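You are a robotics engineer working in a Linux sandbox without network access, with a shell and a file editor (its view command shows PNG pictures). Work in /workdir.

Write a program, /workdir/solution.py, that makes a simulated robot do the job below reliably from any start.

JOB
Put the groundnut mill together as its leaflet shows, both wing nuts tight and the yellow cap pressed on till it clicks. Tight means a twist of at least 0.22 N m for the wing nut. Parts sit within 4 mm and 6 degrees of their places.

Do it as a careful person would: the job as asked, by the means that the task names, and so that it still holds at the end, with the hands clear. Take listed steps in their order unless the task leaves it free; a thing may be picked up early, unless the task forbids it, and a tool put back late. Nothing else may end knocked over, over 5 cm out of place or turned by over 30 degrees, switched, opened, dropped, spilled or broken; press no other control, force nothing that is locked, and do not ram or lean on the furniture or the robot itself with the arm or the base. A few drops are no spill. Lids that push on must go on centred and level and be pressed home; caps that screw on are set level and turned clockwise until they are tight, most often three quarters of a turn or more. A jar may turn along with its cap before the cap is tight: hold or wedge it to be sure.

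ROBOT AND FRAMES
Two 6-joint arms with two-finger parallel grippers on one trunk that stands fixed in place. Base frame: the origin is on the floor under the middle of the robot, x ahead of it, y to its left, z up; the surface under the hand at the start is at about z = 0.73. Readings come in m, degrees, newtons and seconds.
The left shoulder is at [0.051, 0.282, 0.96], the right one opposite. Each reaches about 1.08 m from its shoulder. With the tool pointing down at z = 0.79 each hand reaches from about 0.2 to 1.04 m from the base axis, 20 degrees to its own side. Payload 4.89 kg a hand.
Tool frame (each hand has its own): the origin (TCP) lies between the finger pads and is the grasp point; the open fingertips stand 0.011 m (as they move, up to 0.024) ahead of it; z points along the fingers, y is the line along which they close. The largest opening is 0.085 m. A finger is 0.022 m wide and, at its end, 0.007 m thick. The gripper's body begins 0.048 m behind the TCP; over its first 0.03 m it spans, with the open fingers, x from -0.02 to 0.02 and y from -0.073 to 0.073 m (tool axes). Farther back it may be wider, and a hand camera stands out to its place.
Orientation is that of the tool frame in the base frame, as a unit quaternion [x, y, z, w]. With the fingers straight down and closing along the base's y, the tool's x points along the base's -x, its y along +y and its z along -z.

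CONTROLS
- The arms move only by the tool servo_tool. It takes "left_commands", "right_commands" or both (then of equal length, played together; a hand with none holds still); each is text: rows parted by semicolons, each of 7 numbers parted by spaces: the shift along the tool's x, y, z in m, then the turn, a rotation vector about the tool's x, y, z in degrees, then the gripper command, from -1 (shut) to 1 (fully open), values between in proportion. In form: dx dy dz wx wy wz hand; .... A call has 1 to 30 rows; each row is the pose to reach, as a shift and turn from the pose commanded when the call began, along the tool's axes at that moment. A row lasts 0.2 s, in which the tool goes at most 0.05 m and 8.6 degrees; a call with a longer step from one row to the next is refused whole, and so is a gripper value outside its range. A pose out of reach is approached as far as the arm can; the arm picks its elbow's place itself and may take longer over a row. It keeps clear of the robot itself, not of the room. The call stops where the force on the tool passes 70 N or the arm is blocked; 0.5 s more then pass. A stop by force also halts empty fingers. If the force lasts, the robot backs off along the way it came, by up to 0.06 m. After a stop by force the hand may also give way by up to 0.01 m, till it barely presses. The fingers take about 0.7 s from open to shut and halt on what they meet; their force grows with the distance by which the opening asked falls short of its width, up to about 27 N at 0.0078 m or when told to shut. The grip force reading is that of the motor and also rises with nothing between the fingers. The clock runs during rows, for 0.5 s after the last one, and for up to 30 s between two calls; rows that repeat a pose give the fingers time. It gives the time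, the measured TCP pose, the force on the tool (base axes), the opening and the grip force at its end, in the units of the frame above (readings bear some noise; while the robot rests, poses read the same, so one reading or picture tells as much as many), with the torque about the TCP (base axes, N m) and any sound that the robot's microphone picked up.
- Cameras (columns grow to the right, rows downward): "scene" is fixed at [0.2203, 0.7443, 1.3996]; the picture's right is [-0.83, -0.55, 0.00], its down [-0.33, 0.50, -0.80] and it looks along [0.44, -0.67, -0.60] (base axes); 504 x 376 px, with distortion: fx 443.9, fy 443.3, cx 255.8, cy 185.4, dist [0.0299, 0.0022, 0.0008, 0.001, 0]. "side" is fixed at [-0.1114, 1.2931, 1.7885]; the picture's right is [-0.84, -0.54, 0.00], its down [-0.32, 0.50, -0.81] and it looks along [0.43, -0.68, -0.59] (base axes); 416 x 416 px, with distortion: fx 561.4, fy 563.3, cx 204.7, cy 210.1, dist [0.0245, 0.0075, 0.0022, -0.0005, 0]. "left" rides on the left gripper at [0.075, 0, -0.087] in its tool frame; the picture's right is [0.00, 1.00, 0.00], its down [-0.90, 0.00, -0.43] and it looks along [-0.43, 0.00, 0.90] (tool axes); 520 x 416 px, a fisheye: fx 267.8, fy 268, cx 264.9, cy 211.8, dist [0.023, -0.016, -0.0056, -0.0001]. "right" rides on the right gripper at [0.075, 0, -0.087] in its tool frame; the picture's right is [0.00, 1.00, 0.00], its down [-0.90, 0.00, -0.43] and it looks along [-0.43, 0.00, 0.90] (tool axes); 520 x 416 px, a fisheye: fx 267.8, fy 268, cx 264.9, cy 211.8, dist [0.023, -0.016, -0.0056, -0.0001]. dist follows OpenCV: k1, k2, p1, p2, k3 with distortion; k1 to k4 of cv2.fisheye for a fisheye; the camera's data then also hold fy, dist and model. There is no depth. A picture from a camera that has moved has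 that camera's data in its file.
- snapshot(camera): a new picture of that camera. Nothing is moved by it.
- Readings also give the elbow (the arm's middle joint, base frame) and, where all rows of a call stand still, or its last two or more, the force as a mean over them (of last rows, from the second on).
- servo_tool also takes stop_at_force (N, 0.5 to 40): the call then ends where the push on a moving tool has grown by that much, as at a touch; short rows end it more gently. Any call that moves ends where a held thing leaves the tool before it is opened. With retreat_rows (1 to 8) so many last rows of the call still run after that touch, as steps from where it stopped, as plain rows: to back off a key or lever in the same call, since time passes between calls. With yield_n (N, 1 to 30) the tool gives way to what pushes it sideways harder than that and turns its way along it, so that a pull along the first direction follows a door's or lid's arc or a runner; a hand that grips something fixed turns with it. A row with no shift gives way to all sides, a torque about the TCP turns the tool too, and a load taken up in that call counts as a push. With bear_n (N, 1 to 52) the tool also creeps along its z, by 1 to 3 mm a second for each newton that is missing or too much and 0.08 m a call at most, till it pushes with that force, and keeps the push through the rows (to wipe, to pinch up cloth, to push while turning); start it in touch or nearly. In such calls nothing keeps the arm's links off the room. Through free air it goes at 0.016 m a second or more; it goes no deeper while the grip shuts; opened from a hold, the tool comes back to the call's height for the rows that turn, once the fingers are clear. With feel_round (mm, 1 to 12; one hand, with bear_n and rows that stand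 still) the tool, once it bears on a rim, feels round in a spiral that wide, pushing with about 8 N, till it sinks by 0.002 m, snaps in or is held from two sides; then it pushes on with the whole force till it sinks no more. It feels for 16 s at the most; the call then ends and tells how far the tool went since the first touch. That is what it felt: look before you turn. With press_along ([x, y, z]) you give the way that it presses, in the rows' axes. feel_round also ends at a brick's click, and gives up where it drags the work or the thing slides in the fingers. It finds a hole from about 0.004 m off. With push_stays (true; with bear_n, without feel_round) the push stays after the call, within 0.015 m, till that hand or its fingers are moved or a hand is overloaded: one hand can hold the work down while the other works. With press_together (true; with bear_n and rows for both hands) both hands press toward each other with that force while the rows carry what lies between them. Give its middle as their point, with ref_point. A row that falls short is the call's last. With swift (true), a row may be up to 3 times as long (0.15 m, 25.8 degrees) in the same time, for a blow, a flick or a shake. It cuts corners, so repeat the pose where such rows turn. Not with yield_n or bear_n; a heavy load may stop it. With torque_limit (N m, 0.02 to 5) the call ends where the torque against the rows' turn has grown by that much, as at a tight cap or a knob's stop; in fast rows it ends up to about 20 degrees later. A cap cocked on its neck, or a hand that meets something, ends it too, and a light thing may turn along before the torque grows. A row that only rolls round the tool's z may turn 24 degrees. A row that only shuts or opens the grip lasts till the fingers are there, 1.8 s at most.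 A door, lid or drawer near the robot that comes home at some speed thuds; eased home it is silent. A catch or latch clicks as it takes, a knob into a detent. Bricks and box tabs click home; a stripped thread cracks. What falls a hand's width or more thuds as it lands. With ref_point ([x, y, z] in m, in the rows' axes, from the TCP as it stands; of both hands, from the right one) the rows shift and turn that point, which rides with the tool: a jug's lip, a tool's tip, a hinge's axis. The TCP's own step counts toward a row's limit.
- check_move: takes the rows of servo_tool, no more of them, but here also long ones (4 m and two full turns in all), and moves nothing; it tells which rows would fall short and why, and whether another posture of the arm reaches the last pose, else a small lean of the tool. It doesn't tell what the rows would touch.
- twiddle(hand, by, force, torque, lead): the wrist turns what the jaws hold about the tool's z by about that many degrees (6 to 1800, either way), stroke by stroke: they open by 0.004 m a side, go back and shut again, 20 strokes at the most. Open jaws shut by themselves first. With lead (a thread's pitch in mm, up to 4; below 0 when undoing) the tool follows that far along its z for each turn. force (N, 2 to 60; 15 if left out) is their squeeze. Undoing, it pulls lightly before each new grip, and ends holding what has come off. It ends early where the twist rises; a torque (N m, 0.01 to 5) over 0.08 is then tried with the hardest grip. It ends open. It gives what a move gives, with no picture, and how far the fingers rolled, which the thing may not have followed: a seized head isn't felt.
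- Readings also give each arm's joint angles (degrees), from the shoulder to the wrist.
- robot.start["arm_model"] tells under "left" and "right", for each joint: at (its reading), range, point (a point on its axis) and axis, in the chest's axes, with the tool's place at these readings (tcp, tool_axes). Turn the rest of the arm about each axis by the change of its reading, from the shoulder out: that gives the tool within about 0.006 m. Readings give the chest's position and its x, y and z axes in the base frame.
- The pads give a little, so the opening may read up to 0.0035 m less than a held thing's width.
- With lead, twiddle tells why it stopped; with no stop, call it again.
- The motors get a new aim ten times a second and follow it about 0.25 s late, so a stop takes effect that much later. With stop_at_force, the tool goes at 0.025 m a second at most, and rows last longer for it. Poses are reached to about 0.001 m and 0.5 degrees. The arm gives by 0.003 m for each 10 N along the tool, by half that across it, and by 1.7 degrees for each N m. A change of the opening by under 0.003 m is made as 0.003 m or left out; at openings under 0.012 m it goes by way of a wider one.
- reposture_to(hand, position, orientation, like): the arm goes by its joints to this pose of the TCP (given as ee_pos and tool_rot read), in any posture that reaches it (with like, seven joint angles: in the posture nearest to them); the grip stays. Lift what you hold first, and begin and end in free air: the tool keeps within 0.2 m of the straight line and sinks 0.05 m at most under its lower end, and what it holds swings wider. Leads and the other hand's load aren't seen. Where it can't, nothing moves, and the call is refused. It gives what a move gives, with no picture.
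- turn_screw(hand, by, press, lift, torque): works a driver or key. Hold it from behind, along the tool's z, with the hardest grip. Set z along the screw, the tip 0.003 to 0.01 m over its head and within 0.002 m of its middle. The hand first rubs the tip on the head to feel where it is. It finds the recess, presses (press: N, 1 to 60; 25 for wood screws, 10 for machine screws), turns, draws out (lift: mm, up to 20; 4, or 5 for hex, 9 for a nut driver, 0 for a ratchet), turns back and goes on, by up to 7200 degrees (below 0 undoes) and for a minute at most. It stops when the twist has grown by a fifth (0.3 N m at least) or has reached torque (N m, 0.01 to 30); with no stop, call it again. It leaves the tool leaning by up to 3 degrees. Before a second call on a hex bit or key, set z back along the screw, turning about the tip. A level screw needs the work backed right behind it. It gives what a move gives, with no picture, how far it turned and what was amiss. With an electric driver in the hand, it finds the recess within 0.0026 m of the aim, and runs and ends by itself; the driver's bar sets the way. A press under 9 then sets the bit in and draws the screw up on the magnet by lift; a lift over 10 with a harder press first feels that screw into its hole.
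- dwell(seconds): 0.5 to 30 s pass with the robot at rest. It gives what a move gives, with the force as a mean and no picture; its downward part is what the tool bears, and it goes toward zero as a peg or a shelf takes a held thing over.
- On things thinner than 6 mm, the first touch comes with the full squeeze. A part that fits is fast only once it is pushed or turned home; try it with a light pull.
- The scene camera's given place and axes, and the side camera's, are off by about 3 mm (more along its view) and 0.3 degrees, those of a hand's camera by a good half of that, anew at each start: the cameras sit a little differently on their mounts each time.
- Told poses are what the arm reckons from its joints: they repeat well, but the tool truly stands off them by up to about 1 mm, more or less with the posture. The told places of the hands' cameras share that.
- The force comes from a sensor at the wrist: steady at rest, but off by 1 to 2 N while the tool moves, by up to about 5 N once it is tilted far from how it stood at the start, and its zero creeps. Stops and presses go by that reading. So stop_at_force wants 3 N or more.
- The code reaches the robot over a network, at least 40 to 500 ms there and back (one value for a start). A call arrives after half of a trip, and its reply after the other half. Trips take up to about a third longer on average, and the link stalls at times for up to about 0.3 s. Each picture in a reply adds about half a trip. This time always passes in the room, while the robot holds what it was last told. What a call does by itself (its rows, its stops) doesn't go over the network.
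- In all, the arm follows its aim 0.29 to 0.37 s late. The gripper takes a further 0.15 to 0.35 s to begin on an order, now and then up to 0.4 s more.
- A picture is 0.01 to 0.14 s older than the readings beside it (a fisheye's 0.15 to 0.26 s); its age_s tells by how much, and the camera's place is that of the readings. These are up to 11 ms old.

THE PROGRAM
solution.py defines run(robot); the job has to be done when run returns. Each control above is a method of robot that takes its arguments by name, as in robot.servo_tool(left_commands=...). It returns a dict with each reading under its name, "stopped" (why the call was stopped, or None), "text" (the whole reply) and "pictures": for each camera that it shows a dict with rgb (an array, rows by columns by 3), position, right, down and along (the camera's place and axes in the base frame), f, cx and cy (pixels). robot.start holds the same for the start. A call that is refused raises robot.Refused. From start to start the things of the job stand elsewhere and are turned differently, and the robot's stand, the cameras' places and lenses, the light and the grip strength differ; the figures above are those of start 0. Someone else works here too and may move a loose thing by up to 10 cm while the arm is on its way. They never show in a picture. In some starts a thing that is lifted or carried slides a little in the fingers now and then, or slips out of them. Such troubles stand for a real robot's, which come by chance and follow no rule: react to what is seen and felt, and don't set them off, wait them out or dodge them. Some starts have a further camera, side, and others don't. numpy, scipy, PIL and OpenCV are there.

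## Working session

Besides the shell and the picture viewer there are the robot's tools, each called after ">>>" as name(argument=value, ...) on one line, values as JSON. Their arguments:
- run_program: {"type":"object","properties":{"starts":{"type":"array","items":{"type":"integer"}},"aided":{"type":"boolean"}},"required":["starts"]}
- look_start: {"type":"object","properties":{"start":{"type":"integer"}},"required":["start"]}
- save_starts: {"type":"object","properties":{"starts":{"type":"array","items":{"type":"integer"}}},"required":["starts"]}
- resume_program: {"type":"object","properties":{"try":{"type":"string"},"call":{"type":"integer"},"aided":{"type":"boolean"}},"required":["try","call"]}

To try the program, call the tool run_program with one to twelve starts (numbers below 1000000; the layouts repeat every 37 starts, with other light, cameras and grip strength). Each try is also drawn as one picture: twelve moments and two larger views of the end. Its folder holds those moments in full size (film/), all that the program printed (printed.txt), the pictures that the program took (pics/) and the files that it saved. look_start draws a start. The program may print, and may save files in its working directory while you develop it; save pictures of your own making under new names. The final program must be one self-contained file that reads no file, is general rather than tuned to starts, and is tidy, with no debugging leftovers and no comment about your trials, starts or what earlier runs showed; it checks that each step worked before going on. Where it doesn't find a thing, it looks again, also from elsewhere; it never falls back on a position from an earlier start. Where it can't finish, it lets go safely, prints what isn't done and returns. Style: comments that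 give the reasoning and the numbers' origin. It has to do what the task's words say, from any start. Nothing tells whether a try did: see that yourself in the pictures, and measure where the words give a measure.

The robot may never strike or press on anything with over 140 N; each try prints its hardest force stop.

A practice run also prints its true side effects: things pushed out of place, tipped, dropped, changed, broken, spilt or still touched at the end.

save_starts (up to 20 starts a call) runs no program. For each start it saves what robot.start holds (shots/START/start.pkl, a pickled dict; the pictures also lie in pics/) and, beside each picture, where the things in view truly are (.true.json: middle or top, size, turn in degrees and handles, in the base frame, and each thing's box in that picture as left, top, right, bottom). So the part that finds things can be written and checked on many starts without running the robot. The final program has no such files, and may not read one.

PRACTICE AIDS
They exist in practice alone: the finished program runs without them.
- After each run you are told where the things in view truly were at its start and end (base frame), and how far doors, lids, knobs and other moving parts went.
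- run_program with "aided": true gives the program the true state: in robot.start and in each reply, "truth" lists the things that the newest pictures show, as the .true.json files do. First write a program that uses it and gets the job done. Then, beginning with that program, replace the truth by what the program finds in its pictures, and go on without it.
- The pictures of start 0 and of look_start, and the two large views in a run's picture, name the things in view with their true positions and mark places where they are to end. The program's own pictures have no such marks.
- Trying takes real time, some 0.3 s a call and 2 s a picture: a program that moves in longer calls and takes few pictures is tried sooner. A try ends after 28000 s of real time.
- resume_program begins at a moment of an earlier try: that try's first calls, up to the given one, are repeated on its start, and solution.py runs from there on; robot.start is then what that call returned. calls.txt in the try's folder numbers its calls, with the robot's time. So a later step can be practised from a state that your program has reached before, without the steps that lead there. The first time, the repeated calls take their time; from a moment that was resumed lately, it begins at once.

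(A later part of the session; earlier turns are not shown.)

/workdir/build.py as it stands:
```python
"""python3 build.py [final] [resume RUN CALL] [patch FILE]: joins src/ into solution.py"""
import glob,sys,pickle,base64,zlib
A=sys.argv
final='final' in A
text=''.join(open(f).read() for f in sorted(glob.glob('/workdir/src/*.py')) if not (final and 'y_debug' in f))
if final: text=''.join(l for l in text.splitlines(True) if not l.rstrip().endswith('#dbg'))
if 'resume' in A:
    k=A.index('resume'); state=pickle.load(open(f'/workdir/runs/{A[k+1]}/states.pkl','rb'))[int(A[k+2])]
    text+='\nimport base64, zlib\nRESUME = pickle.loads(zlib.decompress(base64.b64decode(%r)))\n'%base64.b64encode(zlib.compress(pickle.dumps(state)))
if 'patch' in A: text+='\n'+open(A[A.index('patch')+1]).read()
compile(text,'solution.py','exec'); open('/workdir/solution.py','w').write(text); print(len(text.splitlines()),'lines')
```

```bash
cd /workdir; ls; wc -l src/*.py; python3 build.py; wc -l solution.py
```

```text
build.py
bundle.py
cam.py
col.pkl
dev.py
exp1.py
exp2.py
exp3.py
exp4.py
exp5.py
exp6.py
exp7.py
lg.py
lib0.py
lib1.py
pics
plan_view.py
rot.pkl
runs
shots
show.py
solution.py
src
src_025
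start0
summ.py
t_arm.py
t_cal.py
t_col.py
t_det.py
t_det2.py
t_f.py
t_h.py
t_h2.py
t_l.py
t_lay.py
t_m.py
t_mask.py
t_reach.py
t_s.py
t_st.py
t_w.py
tools_edit.py
tools_truth.py
v
   238 src/a_shapes.py
    40 src/b_parts.py
    76 src/c_gripper.py
   223 src/d_view.py
   159 src/e_find.py
    34 src/f_stereo.py
   298 src/g_arm.py
   200 src/h_plan.py
   614 src/i_job.py
   136 src/y_debug.py
  2018 total
2018 lines
2018 solution.py
```

```bash
cd /workdir; cat src/a_shapes.py src/b_parts.py
```

```text
"""Assembles the groundnut mill in the order of its leaflet.

The hand cameras find every part by fitting a solid model of it to the pictures. A planner chooses
arm, grip and path against those models and a stereo map of everything else on the table. Each part
is lowered by touch and checked in its seat before the next one is fetched; a part that was moved,
dropped or cannot be reached is found again, stood upright or brought nearer.

Lengths are in metres, angles in degrees, poses are 4 x 4 matrices in the base frame.
"""
import collections
import contextlib
import copy
import functools
import itertools

import cv2
import numpy as np
from scipy import ndimage
from scipy.spatial import Delaunay, cKDTree
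from scipy.spatial.transform import Rotation

TABLE = 0.730
X, Y, UP = np.eye(3)


class Retry(Exception):
    """A step did not work, but can be tried again after a new look."""


class Slipped(Retry):
    def __init__(self, kind):
        super().__init__(f'the {kind.name} slipped out of the fingers')
        self.kind = kind


class GiveUp(Exception):
    """The job cannot be finished."""


# ------------------------------------------------------------------------------------------ poses

def shift(x=0.0, y=0.0, z=0.0):
    T = np.eye(4)
    T[:3, 3] = x, y, z
    return T


def turn(axis, degrees):
    T = np.eye(4)
    T[:3, :3] = cv2.Rodrigues(np.radians(degrees) * np.asarray(axis, float))[0]
    return T


def inverse(T):
    out = np.eye(4)
    out[:3, :3] = T[:3, :3].T
    out[:3, 3] = -T[:3, 3] @ T[:3, :3]
    return out


def apply(T, points):
    return np.asarray(points) @ T[:3, :3].T + T[:3, 3]


def nudge(T, step):
    """T shifted by step[:3] and turned about its own origin by step[3:] (radians), in its own axes."""
    return T @ shift(*step[:3]) @ turn(np.degrees(step[3:]), 1)


def heading(vector):
    return np.degrees(np.arctan2(vector[1], vector[0]))


def yaw_of(T):
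    return heading(T[:3, 0])


def lean(T):
    """Angle between the pose's z axis and straight up."""
    return np.degrees(np.arccos(np.clip(T[2, 2], -1, 1)))


def angle_between(A, B):
    return np.degrees(np.arccos(np.clip(((A[:3, :3] * B[:3, :3]).sum() - 1) / 2, -1, 1)))


def wrap(angle, period=360):
    return (angle + period / 2) % period - period / 2


def length(vectors):
    return np.linalg.norm(vectors, axis=-1)


def unit(vectors):
    return vectors / (length(vectors)[..., None] + 1e-12)


# ----------------------------------------------------------------------------------------- solids

def outline(corners, z, spacing):
    """Points along a closed level polygon, with the unit direction of its sides there."""
    points, directions = [], []
    for a, b in zip(corners, np.roll(corners, -1, axis=0)):
        n = max(1, round(length(b - a) / spacing))
        points.append(a + np.outer((np.arange(n) + 0.5) / n, b - a))
        directions.append(np.tile(unit(b - a), (n, 1)))
    points, directions = np.vstack(points), np.vstack(directions)
    return np.c_[points, np.full(len(points), z)], np.c_[directions, np.zeros(len(points))]


class Box:
    def __init__(self, x, y, z):
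        self.low, self.high = np.transpose([x, y, z])

    def distance(self, points):
        """Signed distance, negative inside."""
        q = np.abs(points - (self.low + self.high) / 2) - (self.high - self.low) / 2
        return length(np.maximum(q, 0)) + np.minimum(q.max(-1), 0)

    def rims(self, spacing):
        (x0, y0, z0), (x1, y1, z1) = self.low, self.high
        corners = np.array([[x0, y0], [x1, y0], [x1, y1], [x0, y1]])
        return [outline(corners, z, spacing) for z in (z0, z1)]

    def flanks(self, eye, spacing):
        return []


class Round:
    """A cylinder, cone or tube along z. Radii are one number or (bottom, top); a hexagon's is to its flats."""

    def __init__(self, radius, z, bore=0.0, x=0.0, hexagon=False, hex_bore=False):
        self.radius, self.bore = np.resize(radius, 2), np.resize(bore, 2)
        self.z, self.centre, self.hexagon, self.hex_bore = z, np.array([x, 0.0]), hexagon, hex_bore
        r = self.radius.max() / (np.cos(np.pi / 6) if hexagon else 1)
        self.low, self.high = np.array([x - r, -r, z[0]]), np.array([x + r, r, z[1]])

    def distance(self, points):
        x, y, z = points[..., 0] - self.centre[0], points[..., 1], points[..., 2]
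        round_r = np.hypot(x, y)
        hex_r = np.maximum(abs(x), abs(x) / 2 + abs(y) * np.cos(np.pi / 6)) if self.hexagon or self.hex_bore else 0
        side = (hex_r if self.hexagon else round_r) - np.interp(z, self.z, self.radius)
        if self.bore[0] or self.bore[1]:
            side = np.maximum(side, np.interp(z, self.z, self.bore) - (hex_r if self.hex_bore else round_r))
        end = np.maximum(self.z[0] - z, z - self.z[1])
        return np.hypot(np.maximum(side, 0), np.maximum(end, 0)) + np.minimum(np.maximum(side, end), 0)

    def corners(self, r, hexagon, spacing):
        n = 6 if hexagon else max(12, round(2 * np.pi * r / spacing))
        a = (np.arange(n) + 0.5) * 2 * np.pi / n
        return self.centre + r / np.cos(np.pi / n) * np.c_[np.cos(a), np.sin(a)]

    def rims(self, spacing):
        """A hexagonal bore gets three times the points: it alone tells how its part is turned."""
        circles = (self.radius, self.hexagon, spacing), (self.bore, self.hex_bore, spacing / (3 if self.hex_bore else 1))
        return [outline(self.corners(r, hexagon, step), z, step) for radii, hexagon, step in circles for r, z in zip(radii, self.z) if r]

    def flanks(self, eye, spacing):
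        """The straight lines at which the side turns away from the eye; of a hexagon, its six corners."""
        (r0, r1), (z0, z1) = self.radius, self.z
        if self.hexagon:
            ends = [(c, c) for c in self.corners(r0, True, spacing)]
        else:
            away = eye[:2] - self.centre
            cosine = (r0 + (r1 - r0) * (eye[2] - z0) / (z1 - z0)) / (length(away) + 1e-9)
            angles = np.radians(heading(away)) + np.arccos(cosine) * np.array([-1, 1]) if abs(cosine) < 1 else []
            ends = [self.centre + np.outer((r0, r1), (np.cos(a), np.sin(a))) for a in angles]
        n = max(1, round((z1 - z0) / spacing))
        t = (np.arange(n)[:, None] + 0.5) / n
        lines = [(np.append(a, z0), np.append(b, z1)) for a, b in ends]
        return [(a + t * (b - a), np.tile(unit(b - a), (n, 1))) for a, b in lines]


class Shape:
    """A union of solids."""

    def __init__(self, *solids):
        self.solids = solids
        self.low = np.min([s.low for s in solids], axis=0)
        self.high = np.max([s.high for s in solids], axis=0)

    def distance(self, points):
        return np.min([s.distance(points) for s in self.solids], axis=0)

    def hides(self, points, eye):
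        """Which points the shape screens from the eye; each ray is sampled where it crosses a solid's box."""
        ray = eye - points + 1e-12
        start = 0.0012 / length(ray)
        hidden = np.zeros(len(points), bool)
        for s in self.solids:
            a, b = (s.low - points) / ray, (s.high - points) / ray
            enter, leave = np.maximum(np.minimum(a, b).max(1), start), np.minimum(np.maximum(a, b).min(1), 1)
            k = np.flatnonzero((leave > enter) & ~hidden)
            if len(k):
                t = np.linspace(enter[k], leave[k], 12, axis=1)
                hidden[k] = (s.distance(points[k, None] + t[..., None] * ray[k, None]) < -0.0002).any(1)
        return hidden


def grid(low, high, spacing):
    """The points of a regular grid that is centred in a box, as an array with one axis per coordinate."""
    axes = [(a + b) / 2 + spacing * (np.arange(n) - (n - 1) / 2)
            for a, b in zip(low, high) for n in [int((b - a) / spacing) + 1]]
    return np.stack(np.meshgrid(*axes, indexing='ij'), -1)


class Kind(Shape):
    """One kind of part, standing as it does in the mill with its foot at z = 0.

    period is the turn about z after which it looks the same (0 if it is round); rests are the ways in
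    which it can lie on a table, as an axis and the angle by which it is tipped about it. coloured is
    the piece of it that shows its colour while it stands, where that is not the whole.
    """

    def __init__(self, name, colour, period, solids, rests=(), coloured=None):
        super().__init__(*solids)
        self.name, self.colour, self.period, self.coloured = name, colour, period, coloured or self
        self.rests = [np.eye(4)] + [turn(*rest) for rest in rests]
        self.height = self.high[2]
        self.spacing = np.clip(length(self.high - self.low) / 40, 0.0012, 0.0025)

        # A rim is an edge of the union where just one of four probes round it lies inside.
        points, directions = map(np.vstack, zip(*[rim for s in solids for rim in s.rims(self.spacing)]))
        out = np.cross(directions, UP)
        inside = sum(self.distance(points + 0.0004 * (a * out + b * UP / 2)) < 0 for a in (-1, 1) for b in (-1, 1))
        self.rim_points, self.rim_directions = points[inside == 1], directions[inside == 1]

        # The skin stands for the part among obstacles: its rims, and a point per 4 mm cell of its faces.
        points = grid(self.low, self.high, 0.0015).reshape(-1, 3)
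        points = points[abs(self.distance(points) + 0.0007) < 0.0008]
        self.skin = np.vstack([self.rim_points, points[np.unique(points // 0.004, axis=0, return_index=True)[1]]])

    def edges(self, eye):
        """Points and directions of the edges that an eye (in the part's frame) may see."""
        flanks = [f for s in self.solids for f in s.flanks(eye, self.spacing)]
        points, directions = map(np.vstack, zip((self.rim_points, self.rim_directions), *flanks))
        return points, directions


# ------------------------------------------------------------------------------------------ parts
# Sizes were measured on the parts, with the hand cameras and the fingers' opening.

POSTS = (-0.068, 0.068)
ON_SIDE, UPSIDE_DOWN = (Y, 90), (Y, 180)


def bar(hub, bore, arm):
    """The plate and the bridge: a ring with two arms that end in eyes for the posts."""
    z = (0.0003, 0.0114)
    return [Round(hub, z, bore), Box((bore + 0.002, 0.060), (-arm, arm), z), Box((-0.060, -bore - 0.002), (-arm, arm), z),
            *[Round(0.0128, z, 0.0044, x) for x in POSTS]]


BASE = Kind('base', 'red', 180, [Box((-0.0873, 0.0873), (-0.0573, 0.0573), (0, 0.0122)), Round(0.0203, (0.0122, 0.043), 0.011),
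                                 *[Round(0.0035, (0.0122, 0.1864), x=x) for x in POSTS]],
            coloured=Box((-0.0875, 0.0875), (-0.0575, 0.0575), (0.006, 0.014)))
PAN = Kind('pan', 'steel', 0, [Round((0.0494, 0.050), (0, 0.0337), 0.0466), Round(0.048, (0, 0.003), 0.021),
                               Round(0.0235, (0, 0.0262), 0.0209)], [UPSIDE_DOWN], Round(0.050, (0.028, 0.035)))
BUSH = Kind('bush', 'yellow', 0, [Round(0.010, (0, 0.0343), 0.0063), Round((0.0153, 0.0159), (0.026, 0.0354), 0.0076)],
            [(Y, 77), UPSIDE_DOWN])
SPINDLE = Kind('spindle', 'steel', 60, [Round(0.0058, (0, 0.034)), Round(0.0128, (0.0345, 0.040)),
                                        Round(0.0066, (0.040, 0.173), hexagon=True), Round(0.0046, (0.173, 0.191), hexagon=True),
                                        Round(0.0029, (0.191, 0.2008))], [(Y, 93)], Round(0.013, (0.038, 0.043)))
BURR = Kind('burr', 'dark', 60, [Round(0.029, (0.0003, 0.0147), 0.0067, hex_bore=True)])
WORM = Kind('worm', 'steel', 60, [Round((0.0115, 0.0105), (0.001, 0.0395), 0.0067, hex_bore=True)], [ON_SIDE])
SPACER = Kind('spacer', 'dark', 0, [Round(0.0087, (0, 0.0638), 0.0044)], [ON_SIDE, (Y, 70)])
PLATE = Kind('plate', 'red', 180, bar(0.0357, 0.018, 0.0098))
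HOPPER = Kind('hopper', 'steel', 0, [Round(0.0152, (0, 0.009), 0.014), Round((0.0152, 0.044), (0.009, 0.047), (0.014, 0.0412)),
                                     Round(0.0441, (0.047, 0.0598), 0.0412)], [(Y, 59), UPSIDE_DOWN], Round(0.0445, (0.050, 0.061)))
BRIDGE = Kind('bridge', 'blue', 180, bar(0.0158, 0.0083, 0.0089))
NUT = Kind('wing nut', 'yellow', 180, [Round(0.0085, (0, 0.0098), 0.004), Box((-0.0194, -0.010), (-0.0019, 0.0019), (0.007, 0.0173)),
                                       Box((0.010, 0.0194), (-0.0019, 0.0019), (0.007, 0.0173))], [(X, 125), UPSIDE_DOWN])
CRANK = Kind('crank', 'dark', 360, [Round(0.013, (0, 0.0164), 0.0046, hex_bore=True), Box((0.010, 0.096), (-0.0076, 0.0076), (0, 0.0063)),
                                    Round(0.011, (0.0063, 0.058), x=0.0855)], [(X, 92), (X, -92)],
             Shape(Round(0.013, (0, 0.016)), Box((0, 0.075), (-0.007, 0.007), (0, 0.006))))
CAP = Kind('cap', 'yellow', 0, [Round(0.0109, (0, 0.012), 0.003), Round(0.0109, (0.012, 0.0172))], [ON_SIDE, UPSIDE_DOWN])
HOLDER = Kind('holder', None, 90, [Box((-0.06, 0.06), (-0.06, 0.06), (0, 0.012)), Round(0.012, (0.012, 0.045), 0.008)])
```

```bash
cd /workdir; cat src/c_gripper.py src/d_view.py src/e_find.py src/f_stereo.py
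```

```text
# ---------------------------------------------------------------------------------------- gripper

OPEN = 0.085
PALM = 0.048  # from the TCP back to the gripper's body
PAD = 0.011  # half a finger's width
CAMERA = Box((-0.056, 0.098), (-0.017, 0.017), (-0.116, -0.08))  # with its bracket
DOWN = turn(Y, 180)


def fingertip(opening):
    """How far the tips stand ahead of the TCP: they swing on 57.5 mm links, from 11 mm open to 24 mm shut."""
    return np.sqrt(0.0575 ** 2 - (opening / 2 - 0.0057) ** 2) - 0.0333


class Link:
    """A finger link: a flat bar with round ends between two (y, z) points."""

    def __init__(self, a, b, radius, half_width):
        self.a, self.b, self.radius, self.half_width = np.array(a), np.array(b), radius, half_width
        self.low = np.r_[-half_width, np.minimum(a, b) - radius]
        self.high = np.r_[half_width, np.maximum(a, b) + radius]

    def distance(self, points):
        p, along = points[..., 1:] - self.a, self.b - self.a
        side = length(p - np.clip(p @ along / (along @ along), 0, 1)[..., None] * along) - self.radius
        end = abs(points[..., 0]) - self.half_width
        return np.hypot(np.maximum(side, 0), np.maximum(end, 0)) + np.minimum(np.maximum(side, end), 0)


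def gripper(opening):
    """The hand in the tool frame, without its camera; sizes from the task's text and the hand's own pictures."""
    tip, face = fingertip(opening), opening / 2
    swing = np.arcsin(0.0368 / 0.0575) - np.arcsin((face - 0.0057) / 0.0575)
    knuckle = np.array([face + 0.0078, tip - 0.048])
    back = knuckle + (0.018, -0.0035)
    elbow = np.array([0.0306, -0.0837]) + 0.0318 * np.array([np.cos(swing - 0.13), np.sin(swing - 0.13)])
    solids = [Box((-0.02, 0.02), (-0.03, 0.03), (-0.1, -PALM)), Round(0.038, (-0.15, -0.078))]
    for side in (-1, 1):
        m = np.array([side, 1])
        solids += [Box((-0.011, 0.011), sorted(side * np.array([face, face + 0.007])), (tip - 0.0375, tip)),
                   Link(m * (face + 0.007, tip - 0.012), m * knuckle, 0.005, 0.007),
                   Link(m * knuckle, m * back, 0.006, 0.008),
                   Link(m * (0.0135, -0.0772), m * knuckle, 0.006, 0.02),
                   Link(m * elbow, m * back, 0.006, 0.014),
                   Link(m * (0.0306, -0.0837), m * elbow, 0.007, 0.014)]
    return Shape(*solids)


@functools.cache
def hand_points(opening):
    """Points about 5 mm apart on the hand and its camera, in the tool frame."""
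    points = []
    for solid in (*gripper(opening).solids, CAMERA):
        axes = [np.linspace(a, b, 2 + int((b - a) / 0.005)) for a, b in zip(solid.low, solid.high)]
        block = np.stack(np.meshgrid(*axes), -1).reshape(-1, 3)
        points.append(block[abs(solid.distance(block) + 0.0015) < 0.0025])
    return np.vstack(points)


class FingerEdges:
    """The edges of the wide open fingers that the hand's own camera shows, in the tool frame."""
    ENDS = np.array([[(0.0113, 0.0491, -0.0235), (0.0113, 0.0491, 0.0065)], [(0.0113, 0.0440, -0.0235), (0.0113, 0.0440, 0.0065)],
                     [(0.0108, 0.0440, 0.0079), (0.0108, 0.0490, 0.0079)], [(0.0113, 0.0450, -0.0269), (0.0113, 0.0490, -0.0269)],
                     [(0.0063, 0.0425, 0.0105), (-0.0057, 0.0425, 0.0105)], [(-0.0107, 0.0426, 0.0035), (-0.0107, 0.0426, -0.0175)]])

    def edges(self, eye):
        ends = np.vstack([self.ENDS, self.ENDS * (1, -1, 1)])
        return np.vstack([np.linspace(a, b, 10) for a, b in ends]), np.repeat(unit(ends[:, 1] - ends[:, 0]), 10, axis=0)

    def hides(self, points, eye):
        return np.zeros(len(points), bool)


FINGER_EDGES = FingerEdges()


# --------------------------------------------------------------------------------------- pictures

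class Part:
    """A shape at a pose."""

    def __init__(self, kind, pose):
        self.kind, self.pose = kind, pose
        self.studied = False  # seen from close by

    @property
    def middle(self):
        return apply(self.pose, (self.kind.low + self.kind.high) / 2)

    @property
    def skin(self):
        return apply(self.pose, self.kind.skin)

    def distance(self, points):
        return self.kind.distance(apply(inverse(self.pose), points))

    def hides(self, points, eye):
        back = inverse(self.pose)
        return self.kind.hides(apply(back, points), apply(back, eye))


def camera_pose(picture):
    T = shift(*picture['position'])
    u, _, v = np.linalg.svd(np.column_stack([picture[k] for k in ('right', 'down', 'along')]))
    T[:3, :3] = u @ v
    return T


def sample(image, pixels):
    """The image's values at pixels (an array of rows by columns by 2); 0 outside it."""
    return cv2.remap(image, pixels.astype(np.float32), None, cv2.INTER_LINEAR)


COLOURS = ('red', 'blue', 'yellow', 'dark', 'steel')


class View:
    """A picture from a hand camera."""

    def __init__(self, picture, arm):
        self.arm = arm
        self.focal, self.centre = np.array([picture['f'], picture['fy']]), np.array([picture['cx'], picture['cy']])
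        self.bend = np.r_[picture['dist'][3::-1], 1]
        self.hand = Part(gripper(arm.opening), arm.pose)
        self.rgb = cv2.GaussianBlur(picture['rgb'].astype(np.float32), (0, 0), 0.6)

    @property
    def pose(self):
        """Taken from the tool's reading, not the picture's own: then what that reading is off by cancels in a grip."""
        return self.hand.pose @ self.arm.mount

    @property
    def eye(self):
        return self.pose[:3, 3]

    def project(self, points):
        p = apply(inverse(self.pose), points)
        r = length(p[..., :2]) + 1e-12
        angle = np.minimum(np.arctan2(r, p[..., 2]), 1.4)
        return self.centre + self.focal * p[..., :2] * (angle * np.polyval(self.bend, angle ** 2) / r)[..., None]

    def shows(self, pixels):
        """The fisheye's picture is a circle of about 1.04 rad, cut by the sensor's sides."""
        size = np.array(self.rgb.shape[1::-1])
        return (length((pixels - self.centre) / self.focal) < 1.0) & np.all((pixels > 4) & (pixels < size - 5), axis=-1)

    def unscreened(self):
        """1 at the pixels that show the room, 0 at the fingers and outside the lens's circle."""
        rows, columns = self.rgb.shape[:2]
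        pixels = np.stack(np.meshgrid(np.arange(2, columns, 4), np.arange(2, rows, 4)), -1)
        angles = (pixels - self.centre) / self.focal
        rays = np.dstack([angles * np.sinc(length(angles) / np.pi)[..., None], np.cos(length(angles))])
        screened = self.hand.hides(apply(self.pose, 0.25 * rays.reshape(-1, 3)), self.eye).reshape(rays.shape[:2])
        free = ndimage.binary_erosion(~screened, iterations=2, border_value=1) & self.shows(pixels)
        return cv2.resize(free.astype(np.float32), (columns, rows), interpolation=cv2.INTER_NEAREST)

    def colours(self):
        """How well each pixel matches each of COLOURS (0 to 1), and last whether it shows the room.

        Light and colour cast change, so colours are taken relative to the table's wood in the same picture.
        """
        table = self.project(grid((0.58, -0.1, TABLE), (0.92, 0.45, TABLE), 0.006)[:, :, 0])
        seen = sample(self.unscreened, table) > 0.5
        if seen.sum() > 300:
            self.arm.wood = np.median(sample(self.rgb, table)[seen], axis=0)
        r, g, b = np.moveaxis(np.log((self.rgb + 8) / (self.arm.wood + 8)), -1, 0)
        light, cool = (r + g + b) / 3, b - r

        def ramp(value, zero, one):
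            return np.clip((value - zero) / (one - zero), 0, 1)

        # Each ramp spans the gap between the wood, with its shadows, and the parts of that colour.
        blue = ramp(cool, 0.7, 1.0)
        match = {'red': ramp(r - g, 0.2, 0.4), 'blue': blue,
                 'yellow': ramp(g - b - np.maximum(r - g, 0) / 2, 0.12, 0.3),
                 'dark': ramp(cool - 0.6 * light, 0.25, 0.5) * ramp(light, 0.15, -0.1) * (1 - blue),
                 'steel': ramp(cool, 0.12, 0.28) * ramp(light, -0.7, -0.4) * (1 - blue)}
        return np.dstack([match[c] for c in COLOURS] + [np.ones_like(r)]).astype(np.float32) * self.unscreened[..., None]


STEP = 0.5  # px between the samples across an edge
CLEAR_EDGE = 8.0  # grey levels per px: well over wood grain and noise, well under a part's outline
SEEN = 0.2  # least share of a part's edges that the pictures show where the part really is


class Edges:
    """A part's visible edges in some views, with how sharply each picture changes across them."""

    def __init__(self, part, views, others=(), reach=3.0):
        self.offsets = np.arange(-reach, reach + STEP / 2, STEP)
        found = [self.read(part, view, others) for view in views]
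        self.view_of = np.repeat(np.arange(len(views)), [len(f[0]) for f in found])
        self.points, self.slopes, self.profiles = map(np.vstack, zip(*found))

    def read(self, part, view, others):
        eye = apply(inverse(part.pose), view.eye)
        local, directions = part.kind.edges(eye)
        points, directions = apply(part.pose, local), directions @ part.pose[:3, :3].T
        pixels = view.project(points)
        along = view.project(points + 1e-4 * directions) - pixels
        k = np.flatnonzero(view.shows(pixels) & (length(along) * length(points - view.eye) > 1e-4 * 0.3 * view.focal[0]))
        for screen in (view.hand, part, *others):
            k = k[~screen.hides(points[k], view.eye)]
        if not len(k):
            return np.empty((0, 3)), np.empty((0, 3)), np.empty((0, len(self.offsets)))
        points, pixels, along = points[k], pixels[k], unit(along[k])
        across = along[:, ::-1] * (1, -1)
        slopes = np.stack([((view.project(points + 1e-4 * e) - pixels) * across).sum(1) / 1e-4 for e in np.eye(3)], 1)
        line = pixels[:, None] + self.offsets[:, None] * across[:, None]

        def change(way):
            return length(sample(view.rgb, line + 0.7 * way[:, None]) - sample(view.rgb, line - 0.7 * way[:, None])) / 2.4

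        # An edge that runs another way than the model's changes the picture along the model's edge, too.
        return points, slopes, np.maximum(change(across) - 0.7 * change(along), 0)

    def motion(self, frame):
        """px that each edge moves across itself per metre and radian of a step in the given frame."""
        axes = frame[:3, :3]
        return np.hstack([self.slopes @ axes, np.cross(self.points - frame[:3, 3], self.slopes) @ axes])

    def peaks(self):
        """For each edge the offset (px) of the nearest sharp change in the picture, and its weight (0 to 1)."""
        p = self.profiles
        before, at, after = p[:, :-2], p[:, 1:-1], p[:, 2:]
        weight = at ** 2 / (at ** 2 + CLEAR_EDGE ** 2) * ((at > before) & (at >= after))
        k = np.argmax(weight * np.exp(-self.offsets[1:-1] ** 2 / 4), axis=1)
        before, at, after, weight = (a[np.arange(len(k)), k] for a in (before, at, after, weight))
        return self.offsets[1:-1][k] + STEP * (after - before) / np.maximum(4 * at - 2 * before - 2 * after, 1e-6) * (weight > 0), weight

    def support(self):
        """The share of the edges that the pictures show where the model has them."""
        offset, weight = self.peaks()
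        return (weight * np.exp(-offset ** 2 / 2)).sum() / (len(weight) + 8)


def solve(motion, offset, weight):
    """Robust least squares for a step, in units of its expected size."""
    step = np.zeros(motion.shape[1])
    for tolerance in (2.0, 1.2, 0.8, 0.6):
        w = weight / (1 + ((motion @ step - offset) / tolerance) ** 2) ** 2
        step = np.linalg.solve(motion.T @ (w[:, None] * motion) + np.eye(len(step)), motion.T @ (w * offset))
    return step


def search(edges, motion):
    """The step that puts most edges on sharp changes: random steps, drawn ever closer round the best."""
    random = np.random.default_rng(0)
    every = slice(None, None, 1 + len(motion) // 500)
    motion, profiles = motion[every], edges.profiles[every]
    profiles = profiles ** 2 / (profiles ** 2 + (1.5 * CLEAR_EDGE) ** 2)
    mean, spread = np.zeros(motion.shape[1]), np.eye(motion.shape[1])
    for blur in (1.5, 1.0, 0.6, 0.4):
        smooth = ndimage.gaussian_filter1d(profiles, blur / STEP, axis=1)
        steps = np.vstack([mean, random.multivariate_normal(mean, spread, 700)])
        k = np.clip(np.rint((steps @ motion.T - edges.offsets[0]) / STEP).astype(int), 0, len(edges.offsets) - 1)
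        merit = smooth[np.arange(len(motion)), k].mean(1) - 0.002 * (steps ** 2).sum(1)
        best = steps[np.argsort(-merit)[:40]]
        mean, spread = best[:5].mean(0), np.cov(best.T) + 1e-4 * np.eye(len(mean))
    return mean


def fit(part, views, play, others=(), frame=None, wide=True):
    """Moves the part to where the views show its edges, and returns their support.

    play is the expected size of the shifts along, and the turns about, the axes of frame
    (level axes at the part's middle, if none is given).
    """
    frame = shift(*part.middle) if frame is None else frame
    play = np.r_[play[:3], np.radians(play[3:])]
    free = np.flatnonzero(play)
    for stage in ('search', 'refine', 'refine')[not wide:]:
        edges = Edges(part, views, others, 12.0 if stage == 'search' else 3.0)
        if len(edges.points) < 12:
            return 0.0
        motion = (edges.motion(frame) * play)[:, free]
        step = np.zeros(6)
        step[free] = search(edges, motion) if stage == 'search' else solve(motion, *edges.peaks())
        moved = nudge(frame, step * play)
        part.pose, frame = moved @ inverse(frame) @ part.pose, moved
    return Edges(part, views, others).support()


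def best_fit(tries, *arguments):
    """Fits each of the tries; returns the best support and its part."""
    return max(((fit(part, *arguments), part) for part in tries), key=lambda result: result[0])


def calibrate(views):
    """Corrects an arm's camera mount by where it sees its own open fingers, which are alike in all the views."""
    view = copy.copy(views[0])
    view.rgb, view.hand = np.median([v.rgb for v in views], axis=0), Part(FINGER_EDGES, view.hand.pose)
    fingers = Part(FINGER_EDGES, view.hand.pose)
    if fit(fingers, [view], (0.002, 0.002, 0.002, 0, 0, 0), frame=view.pose) > SEEN:
        view.arm.mount = inverse(fingers.pose) @ view.pose


# ---------------------------------------------------------------------------------- finding parts

CELL = 0.003
AREA = grid((0.38, -0.40, TABLE), (1.13, 0.66, TABLE), CELL)[:, :, 0]  # all that the two hands can reach of the table
LEVELS = np.arange(0.004, 0.085, 0.007)
BOARD = 0.012  # the top of the plate, the bridge and the spindle's holder, on which a part may stand


def colour_volume(views):
    """For each level and cell over the table, the share of the views that show each colour there."""
    total = np.zeros((len(LEVELS), *AREA.shape[:2], len(COLOURS) + 1), np.float32)
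    for view in views:
        for level, z in zip(total, LEVELS):
            level += sample(view.colours, view.project(AREA + z * UP))
    return total[..., :-1] / np.maximum(total[..., -1:], 2)


def rested(kind, turned, floor=TABLE):
    """The pose with the given turn at which a kind rests on a floor, its middle over the origin."""
    T = turned @ shift(*-(kind.low + kind.high) / 2)
    return shift(z=floor - apply(T, kind.rim_points)[:, 2].min()) @ T


@functools.cache
def templates(kind, rest):
    """For each turn of one way to rest: the pose, and per level +weights inside the shape, -weights round it."""
    standing = abs(kind.rests[rest][2, 2]) > 0.99
    span = kind.period * (kind.period > 60) if standing else 360
    out = []
    for yaw in np.arange(0, max(span, 1), 10 if length(kind.high - kind.low) > 0.1 else 20):
        pose = rested(kind, turn(UP, yaw) @ kind.rests[rest], TABLE + BOARD * (kind is SPINDLE and standing))
        shape = Part(kind if rest else kind.coloured, pose)
        half = CELL * np.ceil(abs(apply(pose, kind.rim_points)[:, :2]).max(0) / CELL + 4.5) + 1e-6
        plan = grid(np.r_[-half, TABLE], np.r_[half, TABLE], CELL)[:, :, 0]
        inside = {k: ndimage.binary_fill_holes(shape.distance(plan + z * UP) < 0.0012) for k, z in enumerate(LEVELS)}
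        inside = {k: s for k, s in inside.items() if s.any()}
        rings = {k: ndimage.binary_dilation(s, iterations=3) & ~ndimage.binary_dilation(s) for k, s in inside.items()}
        sizes = [sum(map(np.sum, masks.values())) for masks in (inside, rings)]
        out.append((pose, {k: inside[k] / sizes[0] - rings[k] / sizes[1] for k in inside}))
    return out


def candidates(kind, rest, volume, count):
    """The places at which the kind's colour fills its shape best and lacks most round it."""
    volume = np.ascontiguousarray(volume[..., COLOURS.index(kind.colour)])
    poses, weights = zip(*templates(kind, rest))
    merits = np.array([sum(cv2.filter2D(volume[k], -1, w) for k, w in levels.items()) for levels in weights])
    merit = merits.max(0)
    peaks = np.argwhere((merit == ndimage.maximum_filter(merit, 11)) & (merit > 0.12))
    peaks = sorted(map(tuple, peaks), key=lambda cell: -merit[cell])[:count]
    return [(merit[cell], Part(kind, shift(*AREA[cell][:2]) @ poses[merits[:, cell[0], cell[1]].argmax()])) for cell in peaks]


def best_views(part, views, count):
    """The nearest views that show the part's middle."""
    seen = [v for v in views if sample(v.unscreened, v.project(part.middle[None, None]))[0, 0] > 0.5]
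    return sorted(seen, key=lambda v: length(v.eye - part.middle))[:count]


def rest_frame(part):
    """Level axes at the part's middle, x along its axis if it lies."""
    return shift(*part.middle) @ turn(UP, heading(part.pose[:3, 2]))


def is_standing(part):
    return abs(part.pose[2, 2]) > 0.97


def rest_play(part, size):
    """How a resting part may be off: a standing one stays plumb, a lying one may lean on something."""
    degrees = 1200 * size * min(2, 0.1 / length(part.kind.high - part.kind.low))
    if is_standing(part):
        return size, size, 0, 0, 0, degrees * (part.kind.period > 0)
    return size, size, size, 0, degrees, degrees


def colour_share(part, views, others=()):
    """The share of the part's body that has its colour in the views, where no other part explains that colour."""
    body = part.kind.skin
    if part.pose[2, 2] > 0.97:
        body = body[part.kind.coloured.distance(body) < 0.001]
    body = apply(part.pose, body[::1 + len(body) // 200])
    match = seen = 0
    for view in views:
        colours = sample(view.colours, view.project(body[None]))[0]
        behind = view.eye + (body - view.eye) * ((view.eye[2] - TABLE) / (view.eye[2] - body[:, 2]))[:, None]
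        own = np.ones(len(body), bool)
        for other in others:
            if other.kind.colour == part.kind.colour:
                own &= ~other.hides(behind, view.eye)
        match, seen = match + colours[own, COLOURS.index(part.kind.colour)].sum(), seen + colours[:, -1].sum()
    return match / (seen + 1)


def is_shown(part, views, support):
    """Whether a part is really there; edges alone can be matched by chance, and so can colour."""
    return support > SEEN and colour_share(part, views) > 0.2


def neighbours(part, others, within=0.25):
    return [p for p in others if p is not part and length((p.middle - part.middle)[:2]) < within]


def fit_resting(part, views, others):
    """Fits a part to far views; a standing spacer may stand on the table or on a board."""
    floors = (0, BOARD) if part.kind is SPACER and is_standing(part) else (0,)
    tries = [Part(part.kind, shift(z=z) @ part.pose) for z in floors]
    support, part.pose = max(((fit(p, views, rest_play(p, 0.003), others, rest_frame(p)), p.pose) for p in tries), key=lambda f: f[0])
    return support


def is_covered(part, surfaces):
    """Whether there is some surface over the part: then it is a piece of something taller, or a picture in the leaflet."""
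    over = surfaces[length((surfaces - part.middle)[:, :2]) < 0.02]
    return (over[:, 2] > part.skin[:, 2].max() + 0.025).sum() > 5


def plausibility(part, volume, known):
    """Parts are laid out on bare wood, within about 0.35 m of the base."""
    x, y = np.rint((part.middle - AREA[0, 0])[:2] / CELL).astype(int)
    cells = np.s_[max(x - 30, 0):x + 31, max(y - 30, 0):y + 31]
    away = cKDTree(part.skin[:, :2]).query(AREA[cells][..., :2])[0]
    ring = (away > 0.008) & (away < 0.03)
    for other in neighbours(part, known, 0.15):
        ring &= cKDTree(other.skin[:, :2]).query(AREA[cells][..., :2])[0] > 0.008
    covered = volume[0][cells].max(-1)[ring].sum() / (ring.sum() + 1)
    return -0.3 * covered - sum(max(0, length((part.middle - p.middle)[:2]) - 0.35) for p in known if p.kind is BASE)


def overlaps(part, others):
    return any((other.distance(part.skin) < -0.001).mean() > 0.08 for other in neighbours(part, others, 0.15))


def find_parts(kinds, views, known, surfaces, fallen=(), mirages=()):
    """The best match in the views for each of the kinds; those that nothing matches are left out.

    Only spacers, and kinds that are known to have fallen, are also sought lying. Mirages are earlier
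    matches that a closer look has refuted.
    """
    volume, found = colour_volume(views), []
    for kind in dict.fromkeys(kinds):
        matches, wanted = [], kinds.count(kind)
        for rest in range(len(kind.rests) if kind is SPACER or kind in fallen else 1):
            for merit, part in candidates(kind, rest, volume, 6 + 2 * wanted):
                near, others = best_views(part, views, 4), neighbours(part, known + found, 0.15)
                covered = kind not in (BASE, PLATE, BRIDGE) and is_covered(part, surfaces)
                if len(near) > 1 and colour_share(part, near, others) > 0.1:
                    score = fit_resting(part, near, others) + 0.4 * merit - 0.05 * (rest > 0) - 0.3 * covered
                    if not any(m.kind is kind and length(m.middle - part.middle) < 0.006 for m in mirages):
                        matches.append((score + plausibility(part, volume, known + found), part, near))
        for _ in range(wanted):
            scores = [score * min(1, 0.1 + 1.5 * colour_share(part, near, known + found)) * (not overlaps(part, known + found))
                      for score, part, near in matches]
            if scores and max(scores) > 0.2:
                found.append(matches.pop(np.argmax(scores))[1])
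                found[-1].score = max(scores), sorted(scores)[-2] if len(scores) > 1 else 0  #dbg
    return found


def stereo_points(near, far):
    """Points on the surfaces that two views show, the second taken a little further along x.

    Both are mapped onto the table's plane, where a thing's height turns into a shift along x.
    """
    pixel = 0.0015
    plane = grid(near.eye * (1, 1, 0) + (-0.3, -0.5, TABLE), near.eye * (1, 1, 0) + (0.65, 0.5, TABLE), pixel)[:, :, 0].swapaxes(0, 1)
    images, masks = zip(*[(sample(v.rgb, p).astype(np.uint8), sample(v.unscreened, p) > 0.99)
                          for v in (near, far) for p in [v.project(plane)]])
    matcher = cv2.StereoSGBM_create(-24, 96, 5, P1=400, P2=2400, disp12MaxDiff=1, uniquenessRatio=15,
                                    speckleWindowSize=60, speckleRange=1)
    pad = ((0, 0), (72, 24), (0, 0))
    disparity = matcher.compute(*[np.pad(image, pad) for image in images])[:, 72:-24] / 16
    # Only where the picture changes along x is the shift measured rather than guessed.
    contrast = length(cv2.Sobel(images[0], cv2.CV_32F, 1, 0)) / 14
    rows, columns = np.nonzero(masks[0] & (disparity > 0.5) & (contrast > 3))
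    seen = masks[1][rows, np.maximum(columns - disparity[rows, columns].astype(int), 0)]
    rows, columns = rows[seen], columns[seen]
    base = length(far.eye - near.eye)
    return near.eye + (plane[rows, columns] - near.eye) * (base / (base + pixel * disparity[rows, columns]))[:, None]


def map_surfaces(views):
    """Points, one per 6 mm cell, of all that rises from the table and that two pairs of views agree on."""
    clouds = [stereo_points(near, far) for near, far in zip(views[::2], views[1::2])]
    clouds = [c[c[:, 2] > TABLE + 0.015] for c in clouds]
    clouds = [c[np.unique(c // 0.003, axis=0, return_index=True)[1]] for c in clouds]
    points = np.vstack(clouds)
    votes = sum(cKDTree(c).query(points, k=[3], distance_upper_bound=0.006)[0][:, 0] < 1 for c in clouds)
    points = points[votes >= 2]
    points = points[np.unique(points // 0.006, axis=0, return_index=True)[1]]
    return points[cKDTree(points).query(points, k=[7], distance_upper_bound=0.015)[0][:, 0] < 1]  # a few stray points are noise
```

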